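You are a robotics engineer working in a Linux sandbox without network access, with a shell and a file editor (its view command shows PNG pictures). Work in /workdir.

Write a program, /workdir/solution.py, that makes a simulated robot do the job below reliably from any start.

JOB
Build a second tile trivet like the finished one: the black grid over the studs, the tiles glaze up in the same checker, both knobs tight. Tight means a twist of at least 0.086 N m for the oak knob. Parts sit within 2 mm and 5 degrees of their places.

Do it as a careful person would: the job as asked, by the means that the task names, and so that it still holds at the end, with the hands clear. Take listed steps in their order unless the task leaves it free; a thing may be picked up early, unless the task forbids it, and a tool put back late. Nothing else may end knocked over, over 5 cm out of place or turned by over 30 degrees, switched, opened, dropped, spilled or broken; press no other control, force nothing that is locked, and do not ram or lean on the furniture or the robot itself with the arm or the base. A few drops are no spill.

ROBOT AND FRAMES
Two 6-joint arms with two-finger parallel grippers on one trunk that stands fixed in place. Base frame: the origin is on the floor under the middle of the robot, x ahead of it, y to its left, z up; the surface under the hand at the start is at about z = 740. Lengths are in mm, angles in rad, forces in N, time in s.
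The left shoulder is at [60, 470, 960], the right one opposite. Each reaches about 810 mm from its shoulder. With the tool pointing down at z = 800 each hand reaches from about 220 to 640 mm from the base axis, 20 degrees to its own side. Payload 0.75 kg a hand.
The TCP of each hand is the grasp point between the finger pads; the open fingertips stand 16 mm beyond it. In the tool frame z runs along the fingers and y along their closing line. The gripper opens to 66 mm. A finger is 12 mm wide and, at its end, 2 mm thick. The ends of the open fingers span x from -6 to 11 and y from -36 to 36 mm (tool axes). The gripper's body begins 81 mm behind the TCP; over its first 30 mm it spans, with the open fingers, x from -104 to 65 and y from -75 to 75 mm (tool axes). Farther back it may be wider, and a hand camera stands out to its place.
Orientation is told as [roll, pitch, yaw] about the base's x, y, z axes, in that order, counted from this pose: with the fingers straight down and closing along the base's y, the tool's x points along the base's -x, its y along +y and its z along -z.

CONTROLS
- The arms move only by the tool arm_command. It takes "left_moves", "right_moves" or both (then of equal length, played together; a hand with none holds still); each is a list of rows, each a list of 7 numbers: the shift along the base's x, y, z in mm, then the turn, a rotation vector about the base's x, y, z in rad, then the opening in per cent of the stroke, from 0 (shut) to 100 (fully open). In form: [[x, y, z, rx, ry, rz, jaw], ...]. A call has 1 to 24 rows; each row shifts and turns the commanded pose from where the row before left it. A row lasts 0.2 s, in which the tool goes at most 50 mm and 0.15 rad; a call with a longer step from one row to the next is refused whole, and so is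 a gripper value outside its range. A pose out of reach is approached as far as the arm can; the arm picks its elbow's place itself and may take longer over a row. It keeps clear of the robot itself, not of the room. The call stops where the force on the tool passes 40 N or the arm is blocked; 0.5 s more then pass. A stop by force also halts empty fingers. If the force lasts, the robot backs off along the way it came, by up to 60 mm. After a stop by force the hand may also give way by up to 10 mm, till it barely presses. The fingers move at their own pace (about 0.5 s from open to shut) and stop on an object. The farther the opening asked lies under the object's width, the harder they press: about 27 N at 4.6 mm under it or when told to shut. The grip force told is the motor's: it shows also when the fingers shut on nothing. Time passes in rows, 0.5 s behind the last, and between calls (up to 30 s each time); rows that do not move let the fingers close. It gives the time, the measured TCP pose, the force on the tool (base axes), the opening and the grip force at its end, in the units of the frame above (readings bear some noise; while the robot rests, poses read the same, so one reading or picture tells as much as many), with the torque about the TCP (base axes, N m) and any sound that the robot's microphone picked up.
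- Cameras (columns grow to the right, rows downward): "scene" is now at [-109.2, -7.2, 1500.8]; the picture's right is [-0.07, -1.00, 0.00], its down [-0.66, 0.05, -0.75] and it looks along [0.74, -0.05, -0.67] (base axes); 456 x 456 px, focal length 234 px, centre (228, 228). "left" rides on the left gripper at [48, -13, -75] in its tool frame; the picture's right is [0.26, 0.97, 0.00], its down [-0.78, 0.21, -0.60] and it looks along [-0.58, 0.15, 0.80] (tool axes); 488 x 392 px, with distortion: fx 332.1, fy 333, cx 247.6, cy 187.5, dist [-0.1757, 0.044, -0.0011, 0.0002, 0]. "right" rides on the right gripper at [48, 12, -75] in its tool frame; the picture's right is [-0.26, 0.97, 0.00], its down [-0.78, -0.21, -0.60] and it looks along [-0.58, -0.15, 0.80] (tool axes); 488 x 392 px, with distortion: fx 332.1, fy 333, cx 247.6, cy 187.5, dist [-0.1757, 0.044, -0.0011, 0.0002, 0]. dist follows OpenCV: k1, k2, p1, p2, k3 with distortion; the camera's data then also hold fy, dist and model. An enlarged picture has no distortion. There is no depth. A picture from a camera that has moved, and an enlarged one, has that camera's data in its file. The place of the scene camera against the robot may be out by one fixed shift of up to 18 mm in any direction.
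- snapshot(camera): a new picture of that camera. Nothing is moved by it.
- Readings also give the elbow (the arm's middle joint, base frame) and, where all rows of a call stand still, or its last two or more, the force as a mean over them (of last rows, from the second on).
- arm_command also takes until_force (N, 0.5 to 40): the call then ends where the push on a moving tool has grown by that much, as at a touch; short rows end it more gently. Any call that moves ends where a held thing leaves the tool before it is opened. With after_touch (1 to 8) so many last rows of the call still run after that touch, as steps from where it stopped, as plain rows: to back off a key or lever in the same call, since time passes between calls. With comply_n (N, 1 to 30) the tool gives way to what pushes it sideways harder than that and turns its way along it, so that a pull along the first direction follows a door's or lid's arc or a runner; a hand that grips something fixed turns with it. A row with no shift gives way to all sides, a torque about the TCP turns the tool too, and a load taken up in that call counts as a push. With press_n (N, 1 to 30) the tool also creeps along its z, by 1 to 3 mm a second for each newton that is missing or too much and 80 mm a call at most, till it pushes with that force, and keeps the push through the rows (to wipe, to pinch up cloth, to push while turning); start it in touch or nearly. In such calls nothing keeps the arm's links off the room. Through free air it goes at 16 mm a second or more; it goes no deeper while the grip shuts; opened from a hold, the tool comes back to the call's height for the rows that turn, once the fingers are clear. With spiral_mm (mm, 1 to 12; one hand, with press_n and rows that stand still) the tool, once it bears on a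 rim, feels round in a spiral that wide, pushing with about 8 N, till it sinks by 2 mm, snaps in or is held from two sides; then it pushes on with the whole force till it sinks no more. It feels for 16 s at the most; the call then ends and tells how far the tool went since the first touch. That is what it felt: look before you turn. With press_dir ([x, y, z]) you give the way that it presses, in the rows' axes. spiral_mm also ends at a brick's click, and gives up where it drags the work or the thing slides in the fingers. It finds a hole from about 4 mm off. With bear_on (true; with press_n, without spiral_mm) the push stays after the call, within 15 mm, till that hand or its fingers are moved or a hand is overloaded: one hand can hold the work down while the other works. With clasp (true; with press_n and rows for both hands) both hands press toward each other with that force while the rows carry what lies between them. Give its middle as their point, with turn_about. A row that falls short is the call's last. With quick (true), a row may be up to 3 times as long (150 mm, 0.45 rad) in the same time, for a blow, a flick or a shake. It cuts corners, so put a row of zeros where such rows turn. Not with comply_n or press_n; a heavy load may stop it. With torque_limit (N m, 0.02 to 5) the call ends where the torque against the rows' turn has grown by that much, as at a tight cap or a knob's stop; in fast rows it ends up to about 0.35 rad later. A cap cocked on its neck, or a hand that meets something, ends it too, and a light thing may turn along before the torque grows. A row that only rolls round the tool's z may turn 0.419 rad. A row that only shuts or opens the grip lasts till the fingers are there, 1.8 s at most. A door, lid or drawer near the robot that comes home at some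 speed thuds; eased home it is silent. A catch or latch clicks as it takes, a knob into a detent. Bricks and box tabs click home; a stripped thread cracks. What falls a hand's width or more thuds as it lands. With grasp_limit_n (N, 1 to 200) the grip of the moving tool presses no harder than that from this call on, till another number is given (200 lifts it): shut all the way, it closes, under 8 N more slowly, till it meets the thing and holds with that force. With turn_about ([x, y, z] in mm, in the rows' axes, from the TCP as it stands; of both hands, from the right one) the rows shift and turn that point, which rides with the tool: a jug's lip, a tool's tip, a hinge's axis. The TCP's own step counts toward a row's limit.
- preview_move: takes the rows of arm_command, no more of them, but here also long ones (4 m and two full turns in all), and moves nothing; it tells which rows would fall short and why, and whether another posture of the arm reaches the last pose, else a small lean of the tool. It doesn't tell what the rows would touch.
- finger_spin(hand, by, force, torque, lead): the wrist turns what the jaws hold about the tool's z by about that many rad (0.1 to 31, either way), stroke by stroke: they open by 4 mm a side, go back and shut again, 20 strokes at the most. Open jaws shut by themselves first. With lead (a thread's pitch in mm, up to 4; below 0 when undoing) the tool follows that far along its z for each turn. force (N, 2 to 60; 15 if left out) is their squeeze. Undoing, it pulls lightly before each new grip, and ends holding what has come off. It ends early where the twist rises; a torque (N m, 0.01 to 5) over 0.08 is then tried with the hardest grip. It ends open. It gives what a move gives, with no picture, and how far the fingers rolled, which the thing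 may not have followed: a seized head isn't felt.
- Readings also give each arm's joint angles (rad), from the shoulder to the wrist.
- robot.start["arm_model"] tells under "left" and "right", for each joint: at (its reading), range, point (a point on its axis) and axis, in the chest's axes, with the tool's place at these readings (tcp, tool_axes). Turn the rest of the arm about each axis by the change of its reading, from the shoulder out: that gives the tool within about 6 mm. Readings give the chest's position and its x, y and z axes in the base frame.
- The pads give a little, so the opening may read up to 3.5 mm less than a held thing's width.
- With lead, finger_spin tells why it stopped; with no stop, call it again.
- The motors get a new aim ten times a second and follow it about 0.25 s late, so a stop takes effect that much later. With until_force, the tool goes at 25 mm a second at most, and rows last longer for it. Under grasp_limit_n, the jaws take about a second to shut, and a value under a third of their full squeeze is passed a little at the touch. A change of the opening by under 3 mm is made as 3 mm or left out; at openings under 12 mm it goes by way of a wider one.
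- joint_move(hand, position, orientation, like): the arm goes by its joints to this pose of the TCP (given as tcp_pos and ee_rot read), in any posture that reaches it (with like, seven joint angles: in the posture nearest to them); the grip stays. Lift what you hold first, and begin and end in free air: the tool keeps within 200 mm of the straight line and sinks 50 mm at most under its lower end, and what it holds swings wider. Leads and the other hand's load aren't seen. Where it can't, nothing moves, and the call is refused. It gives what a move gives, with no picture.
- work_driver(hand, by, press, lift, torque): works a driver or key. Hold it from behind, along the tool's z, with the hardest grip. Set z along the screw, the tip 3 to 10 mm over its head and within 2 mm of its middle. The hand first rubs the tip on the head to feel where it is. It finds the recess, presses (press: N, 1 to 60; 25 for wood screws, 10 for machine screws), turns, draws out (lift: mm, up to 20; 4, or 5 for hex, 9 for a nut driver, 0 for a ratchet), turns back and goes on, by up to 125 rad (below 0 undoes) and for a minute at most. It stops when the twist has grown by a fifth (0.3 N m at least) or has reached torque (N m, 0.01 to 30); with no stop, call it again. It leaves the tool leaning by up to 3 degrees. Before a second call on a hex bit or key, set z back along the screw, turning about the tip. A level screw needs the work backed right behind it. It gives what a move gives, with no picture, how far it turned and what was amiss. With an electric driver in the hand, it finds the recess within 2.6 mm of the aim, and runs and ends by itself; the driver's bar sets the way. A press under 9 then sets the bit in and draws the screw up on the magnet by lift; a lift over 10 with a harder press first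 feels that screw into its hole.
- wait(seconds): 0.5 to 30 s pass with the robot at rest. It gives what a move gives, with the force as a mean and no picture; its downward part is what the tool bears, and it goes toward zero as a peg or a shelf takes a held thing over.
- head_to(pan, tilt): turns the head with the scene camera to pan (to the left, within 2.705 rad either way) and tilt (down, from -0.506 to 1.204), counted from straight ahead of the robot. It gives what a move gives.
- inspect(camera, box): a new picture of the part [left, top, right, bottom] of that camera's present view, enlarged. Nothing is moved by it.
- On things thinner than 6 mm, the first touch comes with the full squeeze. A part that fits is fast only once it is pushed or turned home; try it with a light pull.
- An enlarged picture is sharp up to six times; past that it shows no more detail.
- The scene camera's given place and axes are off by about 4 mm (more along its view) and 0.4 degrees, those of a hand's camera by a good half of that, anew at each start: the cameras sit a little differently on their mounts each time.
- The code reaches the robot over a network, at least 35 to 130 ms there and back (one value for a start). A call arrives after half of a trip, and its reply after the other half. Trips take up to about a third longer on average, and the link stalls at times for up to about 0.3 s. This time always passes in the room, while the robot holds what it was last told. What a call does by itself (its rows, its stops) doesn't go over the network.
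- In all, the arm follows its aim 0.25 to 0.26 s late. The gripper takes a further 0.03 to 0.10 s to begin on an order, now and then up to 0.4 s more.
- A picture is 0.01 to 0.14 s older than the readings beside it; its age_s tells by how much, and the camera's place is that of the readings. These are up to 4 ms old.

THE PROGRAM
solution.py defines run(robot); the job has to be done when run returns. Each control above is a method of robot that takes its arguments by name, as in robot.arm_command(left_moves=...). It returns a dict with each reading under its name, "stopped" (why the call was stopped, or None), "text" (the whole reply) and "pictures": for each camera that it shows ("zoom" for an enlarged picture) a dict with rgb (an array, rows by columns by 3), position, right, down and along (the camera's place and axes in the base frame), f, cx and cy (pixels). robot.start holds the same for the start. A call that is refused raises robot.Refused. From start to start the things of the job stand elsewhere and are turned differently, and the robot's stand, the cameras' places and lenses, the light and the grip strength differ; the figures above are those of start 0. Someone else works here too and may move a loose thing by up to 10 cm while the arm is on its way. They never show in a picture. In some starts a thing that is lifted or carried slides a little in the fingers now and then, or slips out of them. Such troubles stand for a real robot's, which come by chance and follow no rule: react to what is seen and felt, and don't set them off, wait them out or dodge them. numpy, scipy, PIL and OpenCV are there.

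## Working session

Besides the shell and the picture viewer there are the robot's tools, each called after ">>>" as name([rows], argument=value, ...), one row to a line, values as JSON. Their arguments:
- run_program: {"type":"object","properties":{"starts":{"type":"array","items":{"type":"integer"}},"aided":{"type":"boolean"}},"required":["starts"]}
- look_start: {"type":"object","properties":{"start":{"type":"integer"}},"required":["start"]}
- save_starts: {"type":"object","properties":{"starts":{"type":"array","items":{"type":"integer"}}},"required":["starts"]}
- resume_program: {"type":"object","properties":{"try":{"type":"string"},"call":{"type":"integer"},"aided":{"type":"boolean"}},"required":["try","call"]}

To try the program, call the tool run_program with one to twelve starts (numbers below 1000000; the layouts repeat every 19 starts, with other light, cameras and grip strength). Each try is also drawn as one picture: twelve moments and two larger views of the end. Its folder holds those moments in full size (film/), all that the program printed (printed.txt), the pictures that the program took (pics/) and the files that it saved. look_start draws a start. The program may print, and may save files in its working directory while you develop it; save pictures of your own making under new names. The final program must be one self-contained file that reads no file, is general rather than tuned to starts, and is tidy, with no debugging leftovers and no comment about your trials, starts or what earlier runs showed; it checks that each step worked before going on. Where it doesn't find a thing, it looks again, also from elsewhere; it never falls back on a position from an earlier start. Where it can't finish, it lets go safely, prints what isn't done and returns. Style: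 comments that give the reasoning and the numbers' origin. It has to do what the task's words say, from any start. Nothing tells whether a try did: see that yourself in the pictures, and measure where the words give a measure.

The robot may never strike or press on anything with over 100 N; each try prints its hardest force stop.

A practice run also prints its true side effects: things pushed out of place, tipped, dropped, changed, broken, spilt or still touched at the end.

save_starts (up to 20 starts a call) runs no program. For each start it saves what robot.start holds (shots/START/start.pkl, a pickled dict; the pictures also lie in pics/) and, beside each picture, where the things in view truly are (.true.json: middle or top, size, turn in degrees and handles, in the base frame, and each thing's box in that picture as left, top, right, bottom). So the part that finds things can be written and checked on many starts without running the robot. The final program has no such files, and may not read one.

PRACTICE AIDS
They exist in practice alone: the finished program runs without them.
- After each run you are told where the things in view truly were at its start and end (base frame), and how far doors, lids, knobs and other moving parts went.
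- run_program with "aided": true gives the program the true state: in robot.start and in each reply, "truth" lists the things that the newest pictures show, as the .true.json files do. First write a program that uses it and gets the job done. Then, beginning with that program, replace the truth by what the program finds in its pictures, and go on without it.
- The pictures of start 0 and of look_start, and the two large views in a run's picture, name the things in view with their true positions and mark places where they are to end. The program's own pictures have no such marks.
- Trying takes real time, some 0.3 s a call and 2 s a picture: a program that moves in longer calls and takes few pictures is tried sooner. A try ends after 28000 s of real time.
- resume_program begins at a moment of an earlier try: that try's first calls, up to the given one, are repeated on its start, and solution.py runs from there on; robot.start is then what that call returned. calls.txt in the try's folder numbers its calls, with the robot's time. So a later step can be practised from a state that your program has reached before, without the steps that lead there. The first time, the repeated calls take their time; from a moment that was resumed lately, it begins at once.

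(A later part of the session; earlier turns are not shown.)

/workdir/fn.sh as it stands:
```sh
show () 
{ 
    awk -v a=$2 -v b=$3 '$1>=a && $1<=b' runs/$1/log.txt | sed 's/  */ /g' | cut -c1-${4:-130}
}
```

```bash
cd /workdir && . ./fn.sh; show 036_start25 196 240 220
```

```text
 196 381 see grid 0.94 d1.3/0.1 [368.3 15.4 760.1] yaw92.1 tilt0.2
 196 381 check hand (0, 0) True 0.89 xy1.6 z1.1 t1.5 y0.3 
 196 381 set_tile (-1, 1)
 198 390 travel: left miss[ 1.4 1.6 -2.5] [ 0.2 0.5 -0.1] F[15. -3. -3.]
 199 390 stance green 0.87 off[-12. 4. 1.] [527.1 311.1 747.2] yaw0.2 tilt0.0 
 201 393 see green 0.95 d0.8/0.3 [527. 310.6 747.2] yaw89.9 tilt0.1
 201 393 grab left green tilt-20 q[0.2 0.66 1.54 0.42 0.92 1.45]
 203 396 settle: True miss[-1.2 -0. -1.5] [-0.2 0.4 -0.1] F[-5. 2. 3.]
 204 398 grip: 0 -> 38.9
 207 407 travel: left miss[-3.8 1.1 2.5] [ 0.3 0. -0. ] F[-5. 10. 2.]
 208 407 see green 0.97 d0.9/0.7 held [ 9.5 0.2 18.1] yaw-179.8 tilt160.5
 208 407 see grid 0.98 d2.3/0.4 [368.1 15. 760.1] yaw92.0 tilt0.2
 208 407 slide_in [[ 1. 0.
 211 410 see green 1.00 d0.1/0.7 held [ 9.6 0.1 17.9] yaw-179.7 tilt160.0
 211 410 see grid 0.92 d0.3/0.0 [368.1 15. 760.1] yaw92.0 tilt0.2
 213 413 settle: True miss[-0.1 1. -1.9] [0. 0.1 0. ] F[ 7. -10. -3.]
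 216 422 see green 1.00 d0.1/0.2 held [ 9.5 0.1 17.8] yaw-179.7 tilt160.1
 216 422 see grid 0.97 d2.6/0.3 [367.9 12.9 760.1] yaw92.4 tilt0.2
 216 422 slide_in: True [-0.65 0.57 3.47]
 216 422 release at [313.7 -46.2 763.5] yaw92.8 tilt0.9
 217 424 grip: 48 -> 48.0
 219 426 see grid 0.40 d0.0/0.0 [367.9 12.9 760.1] yaw92.4 tilt0.2
 219 426 see grid 0.46 d0.0/0.0 [367.9 12.9 760.1] yaw92.4 tilt0.2
 219 426 TROUBLE the plinth or the grid is not where it was
 219 426 take_stock 
 229 431 see grid 0.14 d0.0/0.0 [367.9 12.9 760.1] yaw92.4 tilt0.2
 229 431 see plinth 0.98 d2.5/0.4 [368.3 -46.3 739.9] yaw91.6 tilt0.1
 229 431 TROUBLE the plinth or the grid is not to be seen
 229 431 take_stock 
 237 431 see grid 0.30 d0.0/0.0 [368.1 -46.4 759.9] yaw91.7 tilt0.1
 237 431 see plinth 0.98 d2.5/0.4 [368.3 -46.3 739.9] yaw91.6 tilt0.1
 237 431 TROUBLE the plinth or the grid is not to be seen
 237 431 take_stock 
```

```bash
cd /workdir && ls runs/036_start25 | head -30; ls runs/036_start25/pics | sed -n 1,200p | tr '\n' ' '; sed -n 210,232p runs/036_start25/calls.txt | cut -c1-260; cat mont.py
```

```text
calls.txt
d0012.jpg
d0014.jpg
d0016.jpg
d0018.jpg
d0037.jpg
d0039.jpg
d0041.jpg
d0043.jpg
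d0045.jpg
d0051.jpg
d0052.jpg
d0054.jpg
d0055.jpg
d0074.jpg
d0077.jpg
d0079.jpg
d0081.jpg
d0086.jpg
d0089.jpg
d0093.jpg
d0096.jpg
d0106.jpg
d0107.jpg
d0110.jpg
d0112.jpg
d0114.jpg
d0120.jpg
d0123.jpg
d0127.jpg
000_left.json 000_left.png 000_right.json 000_right.png 000_scene.json 000_scene.png 002_scene.json 002_scene.png 005_zoom.json 005_zoom.png 006_zoom.json 006_zoom.png 007_zoom.json 007_zoom.png 008_zoom.json 008_zoom.png 009_zoom.json 009_zoom.png 010_zoom.json 010_zoom.png 011_zoom.json 011_zoom.png 012_zoom.json 012_zoom.png 015_left.json 015_left.png 017_left.json 017_left.png 020_left.json 020_left.png 035_zoom.json 035_zoom.png 036_zoom.json 036_zoom.png 037_zoom.json 037_zoom.png 038_zoom.json 038_zoom.png 039_zoom.json 039_zoom.png 040_zoom.json 040_zoom.png 041_zoom.json 041_zoom.png 042_zoom.json 042_zoom.png 045_right.json 045_right.png 047_right.json 047_right.png 050_right.json 050_right.png 052_right.json 052_right.png 060_right.json 060_right.png 061_zoom.json 061_zoom.png 064_right.json 064_right.png 065_zoom.json 065_zoom.png 080_zoom.json 080_zoom.png 081_zoom.json 081_zoom.png 082_zoom.json 082_zoom.png 083_zoom.json 083_zoom.png 084_zoom.json 084_zoom.png 085_zoom.json 085_zoom.png 086_zoom.json 086_zoom.png 087_zoom.json 087_zoom.png 091_left.json 091_left.png 094_left.json 094_left.png 096_left.json 096_left.png 102_left.json 102_left.png 105_left.json 105_left.png 110_left.json 110_left.png 113_left.json 113_left.png 117_zoom.json 117_zoom.png 118_zoom.json 118_zoom.png 119_zoom.json 119_zoom.png 120_zoom.json 120_zoom.png 121_zoom.json 121_zoom.png 122_zoom.json 122_zoom.png 123_zoom.json 123_zoom.png 124_zoom.json 124_zoom.png 125_zoom.json 125_zoom.png 129_left.json 129_left.png 132_left.json 132_left.png 134_left.json 134_left.png 141_left.json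 141_left.png 144_left.json 144_left.png 149_left.json 149_left.png 152_left.json 152_left.png 154_left.json 154_left.png 157_left.json 157_left.png 163_left.json 163_left.png 167_left.json 167_left.png 175_left.json 175_left.png 178_left.json 178_left.png 181_left.json 181_left.png 184_left.json 184_left.png 193_left.json 193_left.png 196_left.json 196_left.png 200_left.json 200_left.png 204_left.json 204_left.png 207_left.json 207_left.png 209_left.json 209_left.png 215_left.json 215_left.png 218_left.json 218_left.png 222_left.json 222_left.png 226_left.json 226_left.png 229_left.json 229_left.png 231_left.json 231_left.png 239_left.json 239_left.png 242_left.json 242_left.png 247_left.json 247_left.png 250_left.json 250_left.png 254_zoom.json 254_zoom.png 255_zoom.json 255_zoom.png 256_zoom.json 256_zoom.png 257_zoom.json 257_zoom.png 258_zoom.json 258_zoom.png 259_zoom.json 259_zoom.png 260_zoom.json 260_zoom.png 261_zoom.json 261_zoom.png 262_zoom.json 262_zoom.png 263_zoom.json 263_zoom.png 264_zoom.json 264_zoom.png 265_zoom.json 265_zoom.png 266_zoom.json 266_zoom.png 267_zoom.json 267_zoom.png 210 410.2 s arm_command
211 410.5 s snapshot
212 411.8 s arm_command
213 413.0 s arm_command
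214 418.6 s arm_command
215 421.9 s arm_command
216 422.2 s snapshot
217 423.6 s arm_command
218 426.0 s arm_command
219 426.2 s snapshot
220 427.9 s arm_command
221 430.8 s joint_move
222 431.1 s inspect
223 431.5 s inspect
224 432.0 s inspect
225 432.3 s inspect
226 432.6 s inspect
227 432.9 s inspect
228 433.3 s inspect
229 433.7 s inspect
230 436.3 s inspect
231 436.7 s inspect
232 437.0 s inspect
import sys,cv2,numpy as np,os
# usage: mont.py out cols scale files...
out,cols,sc=sys.argv[1],int(sys.argv[2]),float(sys.argv[3])
ims=[]
for f in sys.argv[4:]:
    im=cv2.imread(f)
    if sc!=1: im=cv2.resize(im,None,fx=sc,fy=sc,interpolation=cv2.INTER_AREA if sc<1 else cv2.INTER_CUBIC)
    cv2.putText(im,os.path.basename(f)[:-4],(4,14),0,0.5,(0,0,255),1)
    ims.append(im)
H=max(i.shape[0] for i in ims);W=max(i.shape[1] for i in ims)
ims=[cv2.copyMakeBorder(i,0,H-i.shape[0],0,W-i.shape[1],0) for i in ims]
while len(ims)%cols: ims.append(ims[0]*0)
cv2.imwrite(out,np.vstack([np.hstack(ims[i:i+cols]) for i in range(0,len(ims),cols)]))
```

```bash
cd /workdir && python3 mont.py /tmp/m.png 2 1.2 runs/036_start25/pics/242_left.png runs/036_start25/pics/247_left.png runs/036_start25/pics/250_left.png runs/036_start25/d0219.jpg
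```

```text
(no output)
```

View /tmp/m.png

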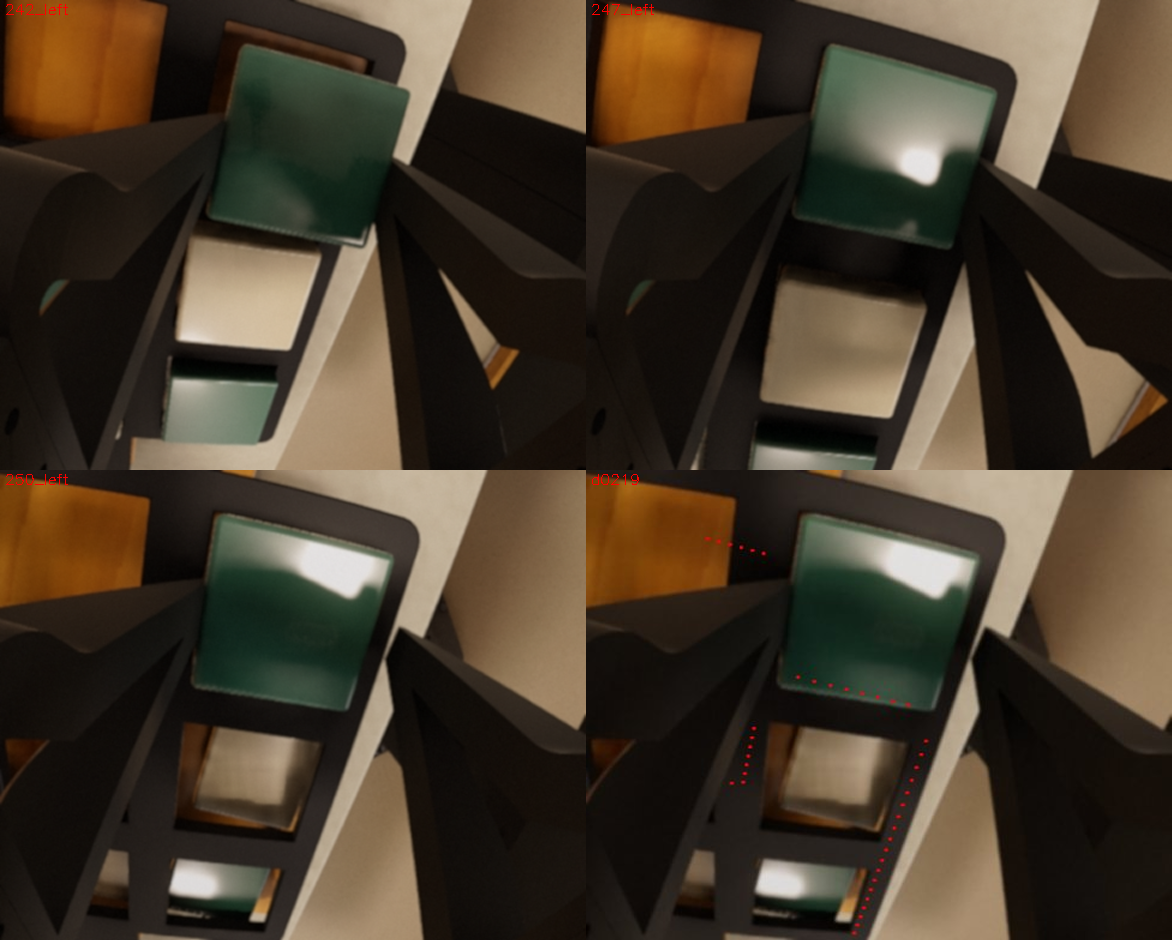

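```bash
cd /workdir && . ./fn.sh; show 036_start33 218 252 200; cat dev/g_grasp.py
```

```text
 219 414 see grid 0.98 d0.6/0.1 [365.1 -4.5 760. ] yaw87.3 tilt0.3
 219 414 check hand (0, 0) True 0.98 xy1.0 z0.2 t0.2 y0.2 
 219 414 set_tile (-1, 1)
 221 428 travel: left miss[7.8 1.2 5. ] [-0.5 0.2 -0.2] F[11. -2. -3.]
 222 428 stance green 0.94 off[-3. 1. 0.] [385.5 401.9 744.5] yaw-10.7 tilt0.0 
 224 431 see green 1.00 d4.3/1.0 [385.1 400.9 747.9] yaw78.3 tilt0.1
 224 431 grab left green tilt-19 q[0.01 0.35 2.15 0.48 0.74 0.99]
 226 434 settle: True miss[ 0.3 -0.2 0.3] [-0.1 -0. -0.2] F[2. 1. 4.]
 227 435 grip: 0 -> 38.9
 230 447 travel: left miss[-5.9 -0.2 0.4] [ 0. 0.1 -0.4] F[-7. 12. 1.]
 231 447 see green 1.00 d0.2/2.0 held [ 8.8 -0.5 19.7] yaw-179.7 tilt159.4
 231 447 see grid 0.95 d1.5/0.2 [365.1 -4.8 760. ] yaw87.3 tilt0.4
 231 447 slide_in [[ 1. -0.
 234 450 see green 1.00 d0.1/0.6 held [ 9. -0.6 19.6] yaw-179.8 tilt158.7
 234 450 see grid 0.93 d0.5/0.1 [365. -4.7 760. ] yaw87.3 tilt0.4
 235 452 settle: True miss[-0.2 0.5 -0.1] [ 0.2 -0.2 0.2] F[ 1. -1. 3.]
 238 461 see green 0.98 d0.2/0.5 held [ 9. -0.6 19.6] yaw-179.9 tilt158.2
 238 461 see grid 1.00 d3.0/0.8 [365.6 -7.2 760. ] yaw88.1 tilt0.4
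 238 461 slide_in: True [-0.46 0.9 1.83]
 238 461 release at [306.8 -61.9 761.8] yaw88.3 tilt0.5
 239 463 grip: 48 -> 47.8
 241 466 see grid 0.19 d0.0/0.0 [365.6 -7.2 760. ] yaw88.1 tilt0.4
 241 466 see grid 0.40 d0.0/0.0 [365.6 -7.2 760. ] yaw88.1 tilt0.4
 241 466 TROUBLE the plinth or the grid is not where it was
 241 466 take_stock 
 251 470 see grid 0.49 d0.0/0.0 [365.6 -7.2 760. ] yaw88.1 tilt0.4
 251 470 see grid 1.00 d27.3/2.0 [370.9 -73. 771.1] yaw87.1 tilt1.8
 251 470 see plinth 0.92 d5.8/2.5 [366.4 -72.6 740. ] yaw84.6 tilt0.0
 251 470 take_stock: edge 258.0 on False filled 6 loose c[448 238 746]0.86 c[561 226 747]0.77 g[536 300 744]0.76 k[ 305 -411 737]0.94 k[ 453 -504 738]0.82
 251 470 drag cost 0.4 to [350. 0. 740.] yaw90.0 tilt0.0
# ---------------------------------------------------------------- choosing a grasp
# A hold is the tool's pose in the frame of the part that it grips.

Plan = namedtuple('Plan', 'cost arm part hold goal')
TILTS = np.array([0.0, -0.17, 0.17, -0.34, 0.34, -0.5, 0.5])
WIDTHS = {PLINTH_SHAPE: TAB, GRID_SHAPE: PITCH - POCKET, KNOB_SHAPE: 2 * HEAD_RADIUS,
          **{shape: TILE for shape in TILE_SHAPES.values()}}


def hold_at(point, tilt):
    """Fingertips at the point, closing along y and leaning toward +x, with the camera on the -x side."""
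    return pose(point, rot(-LEFT * tilt) @ FINGERS_DOWN) @ pose(-FINGERTIP)


# The tips go half-way down a tile, which leaves them over the grid when it sits in its pocket.
TILE_HOLDS = [hold_at((0, 0, 6.5), tilt) for tilt in TILTS]
# The grid is pinched by a bar of its middle pocket, on the line of its holes, so that it hangs in balance.
GRID_HOLDS = [spun(QUARTER) @ hold_at((0, side * PITCH / 2, -2), tilt) for side in (-1, 1) for tilt in TILTS]
TAB_HOLDS = [spun(turn) @ hold_at((side * 106, 0, 7), tilt) for turn in (0, np.pi) for side in (-1, 1) for tilt in TILTS]
# To be turned, a knob has to lie on the tool's axis. The pads meet the head's rim 5 mm from their ends;
# further up they would wedge under it.
SPINNING_HOLD = pose((0, 0, 27), FINGERS_DOWN)
KNOB_HOLDS = [hold_at((0, 0, 18), tilt) @ pose(UP * 6) for tilt in TILTS]
# A fallen tile or knob is taken across its middle or its head, from any side.
TURNING_HOLDS = [[hold_at(UP * height, tilt) @ pose(UP * deeper) for tilt in np.radians(np.arange(-180, 180, 5))]
                 for height, deeper in ((TILE_TOP / 2, 0), (22, 5))]
GRIPPER_BODY = [(x, y, -81) for x in (-104, -20, 65) for y in (-75, -38, 0, 38, 75)]


def look_alikes(part):
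    """The poses that differ from a part's only by its symmetry. Among a knob's is one with its y level."""
    T, count = part.pose, 4 if part.shape in TILE_SHAPES.values() else 2
    if part.shape is KNOB_SHAPE:
        T, count = T @ spun(bearing(T[2, :2]) * (tilt_of(T) > 0.1)), 12
    return [T @ spun(2 * np.pi * k / count) for k in range(count)]


def opening_for(shape):
    """7 mm of room for each finger."""
    return min(OPEN, WIDTHS[shape] + 14)


def cheapest(options, cost):
    return min(((cost(option), option) for option in options), key=lambda entry: entry[0], default=(np.inf, None))


def effort(arm, T, opening, obstacles=()):
    """What it costs to come down to the tool pose T: awkward joints, a slanted view, things in the way."""
    fingers = apply(T, np.vstack([finger_section(opening, side, back) for side in (-1, 1) for back in (0, 8, 16, 30)]))
    body = apply(T, GRIPPER_BODY)
    if T[2, 2] > -0.5 or body[:, 2].min() < TABLE + 10:
        return np.inf
    cost = arm.strain(T, raised(T, 70))
    if cost == np.inf:
        return cost
    # The tool's x falls when the camera's side goes down, which gives a flat view of the work.
    cost += 1.5 * (1 - T[2, 2] ** 2) + 0.8 * max(0.0, -T[2, 0]) + 3 * max(0.0, abs(T[2, 1]) - 0.3)
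    for other in obstacles:
        cost += 4 * ramp(other.shape.gap(apply(inv(other.pose), np.vstack([fingers, body]))), 4, -4)
    # Low over the table there are boards and cloths, and a wall stands beyond y = -650.
    return cost + 3 * ramp(body[:, 2].min() - TABLE, 35, 10) + 2 * ramp(abs(body[:, 1]).max(), 620, 660)


def effort_to_take(arm, part, hold, obstacles):
    """The cost of taking a part by a hold, and which of the part's look-alike poses goes with it."""
    near = [other for other in obstacles if 12 < norm(other.pose[:3, 3] - part.pose[:3, 3]) < 250]
    now = arm.pose
    return cheapest(look_alikes(part), lambda T: effort(arm, T @ hold, opening_for(part.shape), near)
                    + 0.05 * norm(twist_between(now, T @ hold)[3:]))


def dipped(arm, seat, shift, height, dip=0.13):
    """A tile over its seat, shifted toward one corner and dipped by it; that dip lowers it by 5.2 mm.

    Pressing down makes the soft arm skid away from its shoulder, so it is the corner that lies that way.
    """
    corner = np.copysign((1, 1, 0), -apply(inv(seat), arm.pivots[1]))
    return seat @ pose(shift * corner + UP * height, rot(np.cross(UP, corner) * dip))


def plan_carry(arms, parts, holds, goal, obstacles):
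    """The best way for one arm to take one of the parts to the goal; None if there is none."""
    best, shape = Plan(8.0, *[None] * 4), parts[0].shape

    def effort_to_put(T):
        dip = arm.strain(dipped(arm, T, 3, 8) @ hold) if shape in TILE_SHAPES.values() else 0.0
        return effort(arm, T @ hold, WIDTHS[shape]) + 0.5 * dip

    for arm in arms:
        for hold in holds:
            put, end = cheapest(look_alikes(Sighting(shape, goal, 1)), effort_to_put)
            for part in parts:
                if put < best.cost:
                    take, start = effort_to_take(arm, part, hold, obstacles)
                    if put + take < best.cost:
                        best = Plan(put + take, arm, part._replace(pose=start), hold, end)
    return best if best.arm else None


def resting(shape, spot, axes):
    """The pose in which a part with these axes just touches the table, with its middle over the spot."""
    return pose(np.r_[spot - (axes @ centre_of(shape))[:2], TABLE - (np.vstack(shape.corners) @ axes[2]).min()], axes)


def plan_turn(arms, part, room, obstacles):
    """The best way to set a fallen part down on bare table, a quarter turn nearer to upright if that can be done.

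    The hand takes it leaning one way and leaves it leaning the other; the last 0.1 rad it tips by itself.
    """
    best, shape = Plan(30.0, *[None] * 4), part.shape
    stances = [(6 * turns, axes) for turns, angle in enumerate((0.1, QUARTER + 0.1, np.pi))
               for side in (-1, 1) for axes in tipped(side * angle, 8)]

    def crowding(T):
        """What isn't bare table is taken to be up to 35 mm high."""
        body = apply(T, GRIPPER_BODY)
        return 3 * (ramp(body[:, 2] - TABLE, 50, 20) * ramp(look_up(room, body), 25, 0)).max()

    for arm in arms:
        score = 300 + np.minimum(room, 70) - 0.3 * abs(norm(PLAN - arm.pivots[1, :2]) - 380) - 0.1 * abs(PLAN[..., 1])
        spots = [PLAN[cell] for cell in peaks(score * (room > 40), 0, 80)[:3]]
        goals = [(left, resting(shape, spot, axes)) for spot in spots for left, axes in stances]
        for hold in TURNING_HOLDS[shape is KNOB_SHAPE]:
            take, start = effort_to_take(arm, part, hold, obstacles)
            if take < best.cost:
                take += crowding(start @ hold)
                put, goal = cheapest((goal for goal in goals if take + goal[0] < best.cost), lambda goal: goal[0]
                                     + effort(arm, goal[1] @ hold, WIDTHS[shape]) + crowding(goal[1] @ hold))
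                if take + put < best.cost:
                    best = Plan(take + put, arm, part._replace(pose=start), hold, goal[1])
    return best if best.arm else None
```

```bash
cd /workdir && cat dev/b_shapes.py; cat dev/z_log.py
```

```text
# ---------------------------------------------------------------- the parts
# Sizes in mm, measured in enlarged pictures. A part's frame lies in the middle of its
# underside, with z up and x along its length.

TABLE = 740.0            # height of the table top; the filter bends the robot's errors round it
BOARD = 9.0              # thickness of the two boards on which the parts are laid out
RAILS = 21.0             # height over the table at which the grid lies on its board
BODY, LENGTH, TAB = 171.5, 251.0, 47.8     # plinth and grid: square body, length and width over the tabs
PLINTH_TOP = 20.0
STUD_X, STUD = 107.0, 17.0                # the studs' distance from the middle, and their length
GRID_TOP, PITCH, POCKET = 5.7, 56.1, 41.3
STUD_END = STUD - GRID_TOP
TILE, TILE_TOP = 39.8, 13.7
HEAD_RADIUS, STEM_RADIUS, STEM_TOP, KNOB_TOP = 14.8, 8.8, 16.2, 32.3
FINGERTIP = np.array([3.6, 0.0, 16.0])     # middle between the fingers' ends, in the tool's frame
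POCKETS = frozenset((i, j) for i in (-1, 0, 1) for j in (-1, 0, 1))


class Shape:
    """A rigid shape: samples along its rounded edges, and convex solids that fill it.

    tint weighs the logarithms of red, green and blue so that the shape scores higher than
    what lies round it; None where no such weighing exists.
    """

    def __init__(self, tint, narrowest, glazed=False):
        self.tint, self.narrowest, self.glazed = tint, narrowest, glazed
        self.samples = np.zeros((0, 11))     # core point, both faces' normals, radius, solid
        self.solids, self.corners = [], []

    def add_solid(self, corners):
        self.corners.append(np.array(corners, float))
        self.solids.append(np.unique(ConvexHull(corners).equations.round(6), axis=0))

    def add_block(self, x0, x1, half_width, height):
        self.add_solid([(x, y, z) for x in (x0, x1) for y in (-half_width, half_width)
                        for z in (0, height)])

    def add_edge(self, start, end, face, other_face, radius, count):
        """An edge of the latest solid, told by where its two faces would meet unrounded."""
        share = (np.arange(count)[:, None] + 0.5) / count
        points = (1 - share) * start + share * end - radius * (np.asarray(face) + other_face)
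        rest = np.r_[face, other_face, radius, len(self.solids) - 1]
        self.samples = np.vstack([self.samples, np.c_[points, np.tile(rest, (count, 1))]])

    def add_wall(self, middle, normal, width, height, radius, step):
        """The upper and lower edge of an upright wall."""
        along = np.cross(UP, normal) * width / 2
        for z, face in ((0, -UP), (height, UP)):
            self.add_edge(middle - along + UP * z, middle + along + UP * z, face, normal, radius,
                          max(2, round(width / step)))

    def outline(self, eye):
        """Edge samples that face the eye: point, tangent, way out, whether it is a silhouette, solid."""
        core, face, other = np.split(self.samples[:, :9], 3, axis=1)
        ray, tangent = unit(eye - core), unit(np.cross(face, other))
        slant = np.c_[dot(face, ray), dot(other, ray)]
        facing = slant > 0
        rim = facing[:, 0] != facing[:, 1]
        out = unit(np.cross(tangent, ray))
        out *= np.sign(dot(out, face + other))[:, None]
        points = core + self.samples[:, 9:10] * np.where(rim[:, None], out, unit(face + other))
        keep = rim | (facing.all(1) & self.glazed)
        rim &= (slant.max(1) > 0.3) | (not self.glazed)     # at a grazing angle, glaze mirrors what is beside it
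        return points[keep], tangent[keep], out[keep], rim[keep], self.samples[keep, 10]

    def gap(self, points):
        """About how far the nearest of these points lies outside the shape."""
        return min((points @ planes[:, :3].T + planes[:, 3]).max(1).min() for planes in self.solids)

    def hides(self, points, eye, own=None):
        """Which points' rays to the eye pass through the shape (but for each point's own solid)."""
        hidden = np.zeros(len(points), bool)
        for index, planes in enumerate(self.solids):
            # The top is lowered a little, so that what rests on it stays in view.
            depth = points @ planes[:, :3].T + planes[:, 3] + 0.7 * planes[:, 2] - 0.2
            slope = (eye - points) @ planes[:, :3].T + 1e-12
            enter = np.where(slope < 0, -depth / slope, 0).max(1)
            leave = np.where(slope > 0, -depth / slope, 1).min(1)
            hidden |= (np.maximum(enter, 0) < leave) & (own != index)
        return hidden


SIDES = [AHEAD, LEFT, -AHEAD, -LEFT]
ORANGE, GREEN, BLACK, BRIGHT = (0.0, 1.0, -1.0), (-1.0, 1.0, 0.0), (-0.4, -0.2, 0.0), (0.0, 0.2, 0.4)
OAK = (0.35, 1.0, -1.0)      # orange and bright, since a knob is also seen against the black grid


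def plate_shape(tint, narrowest, height, radius, pockets=()):
    """The plinth or the grid. The walls are told without their rounded corners."""
    shape = Shape(tint, narrowest)
    shape.add_block(-BODY / 2, BODY / 2, BODY / 2, height)
    for s in (-1, 1):
        shape.add_wall(s * LEFT * BODY / 2, s * LEFT, BODY - 16, height, radius, 6)
        for t in (-1, 1):
            shape.add_wall(np.array([s * BODY / 2, t * (BODY + TAB - 4) / 4, 0]), s * AHEAD,
                           (BODY - TAB) / 2 - 12, height, radius, 6)
    for i, j in pockets:
        for side in SIDES:
            shape.add_wall(np.array([i, j, 0]) * PITCH - side * POCKET / 2, side, POCKET - 6,
                           height, radius, 4)
    for s in (-1, 1):
        shape.add_block(s * BODY / 2, s * LENGTH / 2, TAB / 2, height)
        shape.add_wall(s * AHEAD * LENGTH / 2, s * AHEAD, TAB - 24, height, radius, 4)
        for t in (-1, 1):
            shape.add_wall(np.array([s * (BODY + LENGTH - 16) / 4, t * TAB / 2, 0]), t * LEFT,
                           (LENGTH - BODY) / 2 - 16, height, radius, 5)
    return shape


@lru_cache(None)
def grid_shape(empty):
    """The grid with these pockets empty. Beside a tile, a pocket's wall is black on black and is left out."""
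    return plate_shape(BLACK, PITCH - POCKET, GRID_TOP, 0.3, sorted(empty))


def tile_shape(tint):
    shape = Shape(tint, TILE, glazed=True)
    shape.add_block(-TILE / 2, TILE / 2, TILE / 2, TILE_TOP)
    for side, neighbour in zip(SIDES, SIDES[1:] + SIDES[:1]):
        shape.add_wall(side * TILE / 2, side, TILE - 6, TILE_TOP, 0.5, 3)
        corner = (side + neighbour) * TILE / 2
        shape.add_edge(corner + 2 * UP, corner + (TILE_TOP - 2) * UP, side, neighbour, 0.6, 4)
    return shape


def turned_shape(tint, cylinders):
    """Upright cylinders, each told by its radius, its ends' heights and its rims (height, face, rounding)."""
    shape = Shape(tint, 2 * cylinders[0][0])
    round_about = [rot(UP * a) @ AHEAD for a in np.arange(32) * np.pi / 16]
    for radius, low, high, rims in cylinders:
        shape.add_solid([way * radius + UP * z for way in round_about[::2] for z in (low, high)])
        for z, face, rounding in rims:
            for way in round_about:
                shape.add_edge(way * radius + UP * z, way * radius + UP * z, face, way, rounding, 1)
        # A cylinder's flank is four edges, each rounded with the whole radius.
        for side, neighbour in zip(SIDES, SIDES[1:] + SIDES[:1]):
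            corner = (side + neighbour) * radius
            shape.add_edge(corner + UP * (low + 2), corner + UP * (high - 3), side, neighbour, radius, 4)
    return shape


def finger_section(opening, side, back):
    """Corners of a finger's cross-section, so far back from its tip, in the tool's frame."""
    far, near = -1.35 - 0.353 * back, 8.5 + 0.202 * back
    inner, outer = opening / 2 + 0.095 * back, opening / 2 + 2.15 + 0.426 * back
    return np.array([(x, side * y, FINGERTIP[2] - back)
                     for x, y in ((far, inner), (near, inner), (near, outer), (far, outer))])


def fingers_shape(opening):
    """The last 24 mm of both fingers, where their edges are straight."""
    shape = Shape(BLACK, 10.0)
    for side in (-1, 1):
        tip, root = finger_section(opening, side, 0), finger_section(opening, side, 24)
        shape.add_solid(np.vstack([tip, root]))
        faces = [-side * unit(np.cross(root[k] - tip[k], tip[k - 1] - tip[k])) for k in range(4)]
        for k in range(4):
            shape.add_edge(0.9 * tip[k] + 0.1 * root[k], root[k], faces[k], faces[k - 3], 0.0, 12)
        shape.add_edge(tip[0] + AHEAD, tip[1] - AHEAD, faces[1], UP, 0.0, 8)
    return shape


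PLINTH_SHAPE = plate_shape(ORANGE, TAB, PLINTH_TOP, 1.5)
GRID_SHAPE = grid_shape(POCKETS)
TILE_SHAPES = {'green': tile_shape(GREEN), 'cream': tile_shape(None)}
KNOB_SHAPE = turned_shape(OAK, [(STEM_RADIUS, 0, STEM_TOP, [(0, -UP, 0.5)]),
                                (HEAD_RADIUS, STEM_TOP, KNOB_TOP, [(STEM_TOP, -UP, 1.5), (KNOB_TOP, UP, 5.5)])])
STUD_SHAPE = turned_shape(BRIGHT, [(3.0, 0, STUD_END, [(STUD_END, UP, 0.7)])])     # as much as shows over the grid




# ================= development harness
import time, traceback, functools, pickle
np.set_printoptions(suppress=True, linewidth=200, precision=2)
LOG = dict(depth=0, clock=0, calls=0, n=0, view=None, im=None, truth=None)
LINES = []; DUMP = []; T0 = time.process_time()
def say(*a): LINES.append(f"{LOG['calls']:4d} {LOG['clock']:5.0f} " + '  ' * LOG['depth'] + ' '.join(str(x) for x in a))
def show(T): return f"{T[:3,3].round(1)} yaw{np.degrees(yaw_of(T)):.1f} tilt{np.degrees(tilt_of(T)):.1f}"
def name(s): return {PLINTH_SHAPE:'plinth',GRID_SHAPE:'grid',KNOB_SHAPE:'knob',STUD_SHAPE:'stud',TILE_SHAPES['green']:'green',TILE_SHAPES['cream']:'cream'}.get(s,'grid')
class Spy:
    def __init__(s, robot):
        s.r = robot; s.Refused = robot.Refused; s.start = dict(robot.start); LOG['truth'] = s.start.get('truth')
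        if 'arm_model' not in s.start or s.start['clock'] > 0.5:
            s.start = dict(robot.wait(seconds=2)); s.start['arm_model'] = MODEL; LOG['resumed'] = True
            s.start['pictures'] = {h: robot.snapshot(camera=h)['pictures'][h] for h in ('left', 'right')}
    def __getattr__(s, n):
        def f(**k):
            if LOG['calls'] > LOG.get('most', 1000) or time.process_time() - T0 > LOG.get('cpu', 500): say('CAPPED'); raise SystemExit
            r = getattr(s.r, n)(**k); LOG['calls'] += 1; LOG['clock'] = r.get('clock', LOG['clock'])
            if r.get('truth'): LOG['truth'] = r['truth']
            t = [l for l in r['text'].split('\n') if l and not l.startswith(('left_', 'right_', 'chest', 'head', 'clock', 'stops so', 'left joints', 'right joints', 'picture', 'truth'))]
            if t and n not in ('snapshot', 'inspect', 'head_to'): say('>>', n, ' | '.join(t)[:300])
            return r
        return f
def flush():
    if LOG['im'] is not None: cv2.imwrite(f"d{LOG['n']:04d}.jpg", LOG['im'], [cv2.IMWRITE_JPEG_QUALITY, 85])
    LOG['im'] = LOG['view'] = None
def paint(view, shape, T, others, ok):
    if LOG['view'] is not view:
        flush(); LOG['view'] = view; LOG['n'] = LOG['calls']; LOG['im'] = view.colour.clip(0, 255).astype(np.uint8)[..., ::-1].copy()
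    o = Outline(view, shape, T, others)
    if len(o.pixels):
        for u, f in zip(o.pixels, sample(view.free, o.pixels[:, None], cv2.INTER_NEAREST)[:, 0]):
            if f: cv2.circle(LOG['im'], (int(u[0] * 16), int(u[1] * 16)), 10, (255, 0, 255) if ok else (0, 0, 255), -1, cv2.LINE_AA, 4)
def wrap_method(cls, n, before=None, after=None):
    f = getattr(cls, n)
    def g(s, *a, **k):
        if before: say(n, before(s, *a, **k))
        LOG['depth'] += bool(before)
        try: r = f(s, *a, **k)
        finally: LOG['depth'] -= bool(before)
        if after: say(n + ':', after(s, r, *a, **k))
        return r
    setattr(cls, n, g)
_vi = View.__init__
def vi(s, p): _vi(s, p); s.raw = p
View.__init__ = vi
def keep(v):
    if not hasattr(v, 'kept'): v.kept = dict({k: x for k, x in v.raw.items() if k != 'rgb'}, png=cv2.imencode('.png', np.clip(v.raw['rgb'], 0, 255).astype(np.uint8), [cv2.IMWRITE_PNG_COMPRESSION, 1])[1])
    return v.kept
_see = Body.see
def see(s, view, camera, others=(), needed=0.55):
    if view.lens is not None:
        T, sl = s.belief.relation(camera, s); DUMP.append(dict(pic=keep(view), kind='held' if isinstance(s.parent, Arm) else 'see', n=LOG['calls'], free=np.packbits(view.free), eye=camera.pose, shape=name(s.shape), T=T, spread=sl @ s.belief.cov @ sl.T, others=[(name(o.shape), o.pose) for o in others if o is not s]))
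    T0 = inv(camera.pose) @ s.pose; ok = _see(s, view, camera, others, needed); T = inv(camera.pose) @ s.pose; d = twist_between(T0, T)
    paint(view, s.shape, T, [(o.shape, inv(camera.pose) @ o.pose) for o in others if o is not s], ok)
    say(f"see {name(s.shape)} {s.support:.2f} d{norm(d[:3]):.1f}/{np.degrees(norm(d[3:])):.1f}", show(s.pose) if not isinstance(s.parent, Arm) else 'held ' + show(inv(s.local)))
    return ok
Body.see = see
_bs = best_stance
def best_stance(view, eye, shape, stances, middles, others=(), *a, **k):
    r = _bs(view, eye, shape, stances, middles, others, *a, **k)
    if view.lens is not None: DUMP.append(dict(pic=keep(view), kind='stance', n=LOG['calls'], free=np.packbits(view.free), eye=eye, shape=name(shape), middles=middles, others=[(name(o.shape), o.pose) for o in others], out=r.pose))
    paint(view, shape, inv(eye) @ r.pose, [(o.shape, inv(eye) @ o.pose) for o in others], r.support > .6)
    if view.lens is not None: say(f"stance {name(r.shape)} {r.support:.2f} off{(middle_of(r)-np.mean(middles,0)).round()}", show(r.pose), true_near(middle_of(r), 'knob' if shape is KNOB_SHAPE else ' tile') or '')
    return r
def miss(a, T):
    m = twist_between(T @ pose(FINGERTIP), a.pose @ pose(FINGERTIP)); return f"miss{m[:3].round(1)} {np.degrees(m[3:]).round(1)} F{a.force.round(0)}"
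wrap_method(Arm, 'settle', None, lambda s, r, T, *a, **k: f"{r} " + miss(s, T))
wrap_method(Arm, 'push', None, lambda s, r, P, *a: miss(s, P[-1]))
wrap_method(Arm, 'travel', None, lambda s, r, T, h: f"{s.side} " + miss(s, raised(T, max(0, h - T[2, 3]))))
wrap_method(Arm, 'grip', None, lambda s, r, o: f"{o:.0f} -> {s.width}")
wrap_method(Job, 'take_stock', lambda s: '', lambda s, r: f"edge {s.survey.edge} on {s.grid_on} filled {len(s.filled)} loose " + ' '.join(f"{name(p.shape)[0]}{p.pose[:3,3].round().astype(int)}{p.support:.2f}" for p in s.loose))
wrap_method(Job, 'grab', lambda s, arm, body, hold: f"{arm.side} {name(body.shape)} tilt{np.degrees(np.arcsin(-(body.pose@hold)[2,0])):.0f} q{arm.joints}")
wrap_method(Job, 'release', lambda s, *a, **k: 'at ' + show(s.held.part.pose))
for _n in ('drag', 'lay_grid', 'set_tile', 'screw_knob', 'set_aside', 'put_on', 'set_down', 'slide_in', 'thread_grid', 'swing_grid', 'thread_knob', 'tighten'):
    wrap_method(Job, _n, lambda s, *a: (f"cost {a[0].cost:.1f} to " + show(a[0].goal[-1]) if isinstance(a[0], Plan) else str(a[0])[:12]) if a else '')
_fp = Job.find_plates
def fp(s, survey):
    if LOG.pop('resumed', 0):
        P = survey.plinths()[:1]; G = [g for g in survey.grids() if g[0, 3] < 560 and abs(g[1, 3]) < 190]
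        if G and (not P or norm(G[0][:2, 3] - P[0][:2, 3]) < 25):
            s.read_model(survey, survey.grids()); s.plinth.put(G[0], lying(6, .05)); s.grid.put(raised(G[0], PLINTH_TOP), lying(.4, .003, .1, .001), s.plinth)
            s.set_filled({p for p in POCKETS if survey.colour_at(s.seat(p), TILE_TOP, 6) == s.pattern[p]})
            if 'REF' in globals():
                d = pickle.load(open(REF, 'rb'))[0]; r = Survey(View(dict(d['pic'], rgb=cv2.imdecode(d['pic']['png'], 1))), s.head.camera); tk = [(s.model, 45), (d['plinth'], 10)]
                P = inv(d['eye']) @ d['plinth']
                if d['plinth'][:3, 0] @ s.plinth.pose[:3, 0] < 0: P = P @ spun(np.pi)
                s.before = Stock(r, P, r.tiles(tk) + r.knobs(tk)); s.piece.put(s.plinth.pose, [1] * 6)
    _fp(s, survey)
Job.find_plates = fp
def truth(*names):
    say('TRUE', ' | '.join(f"{t['name'][-6:]} {t['centre']} y{t['yaw']} t{t['tilt']}" + str({k: v for k, v in t.items() if k not in ('name', 'centre', 'yaw', 'tilt', 'size', 'box', 'foot_top_z')} or '') for t in LOG['truth'] or [] if any(n in t['name'] for n in names)))
wrap_method(Arm, 'roll', None, lambda s, r, a, *_, **k: f"{a:.2f} {bool(r)} lag {s.sense*(s.aim[5]-s.joints[5]):.3f} M{s.moment[2]} w{s.width} at{s.position.round(1)}")
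wrap_method(Arm, 'twist', None, lambda s, r: f'{r:.3f} last {-s.moment @ s.reading[:3, 2]:.3f} tilt {180-np.degrees(tilt_of(s.pose)):.1f}')
wrap_method(Job, 'slide_in', None, lambda s, r, seat: f"{r} {(inv(s.grid.pose @ seat) @ s.piece.pose)[:3, 3]}")
wrap_method(Job, 'thread_knob', None, lambda s, r, seat, sh: f"{r} {(inv(s.plinth.pose @ seat) @ s.piece.pose)[:3, 3]}")
wrap_method(Job, 'thread_grid', None, lambda s, r, seat: f"{r} {show(inv(s.plinth.pose @ seat) @ s.grid.pose)}")
def true_near(p, word):
    c = [t for t in LOG['truth'] or [] if word in t['name'] and 'board' not in t['name']]
    t = min(c, key=lambda t: norm(np.array(t['centre']) - p), default=None)
    return t and f"TRUE z{t['centre'][2]:.0f} t{t['tilt']}"
_tp = try_pose
def try_pose(view, eye, shape, T, sigmas, others=()):
    LOG['tp'] = r = _tp(view, eye, shape, T, sigmas, others)
    if shape is KNOB_SHAPE and sigmas[0] == 1.5:
        paint(view, shape, inv(eye) @ r.pose, [], True); say(f'knob check {r.support:.2f}', (inv(T) @ r.pose)[:3, 3], true_near(T[:3, 3], 'knob') or '')
    return r
_ct = Job.check_tile
def ct(s, view, camera, pocket):
    out = _ct(s, view, camera, pocket); seat = s.seat(pocket); r = LOG['tp']; l = inv(seat) @ r.pose
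    paint(view, r.shape, inv(camera.pose) @ r.pose, [(o.shape, inv(camera.pose) @ o.pose) for o in s.around(seat)], out[0])
    say('check', 'head' if view.lens is None else 'hand', pocket, out[0], f"{r.support:.2f} xy{norm(l[:2,3]):.1f} z{l[2,3]:.1f} t{np.degrees(tilt_of(l)):.1f} y{np.degrees(yaw_of(l)):.1f}", true_near(seat[:3, 3], ' tile') or '')
    return out
Job.check_tile = ct
_pt = plan_turn
def plan_turn(*a):
    t = time.process_time(); p = _pt(*a)
    if p: say(f'turn cost {p.cost:.1f} {p.arm.side} lean {np.degrees(np.arcsin(-(p.part.pose@p.hold)[2,0])):.0f}>{np.degrees(np.arcsin(-(p.goal@p.hold)[2,0])):.0f}', show(p.part.pose), '->', show(p.goal), f'{time.process_time()-t:.0f}s')
    return p
wrap_method(Job, 'gather', lambda s, sh, n: n, lambda s, r, *a: ' '.join(f"{name(p.shape)[0]}{middle_of(p).round().astype(int)}t{np.degrees(tilt_of(p.pose)):.0f}" for p in r))
_Trouble = Trouble.__init__
Trouble.__init__ = lambda s, m: (say('TROUBLE', m), _Trouble(s, m))[1]
_run = run
def run(robot):
    t = time.process_time()
    try: _run(Spy(robot))
    except SystemExit: pass
    except Exception: say('EXC', traceback.format_exc()[-500:])
    pickle.dump(DUMP, open('dump.pkl', 'wb')); flush(); say('cpu', round(time.process_time() - t)); open('log.txt', 'w').write('\n'.join(LINES) + '\n')
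    print('\n'.join(l[:110] for l in LINES if 'EXC' in l or 'cpu' in l or 'CAPPED' in l)[-700:])
```

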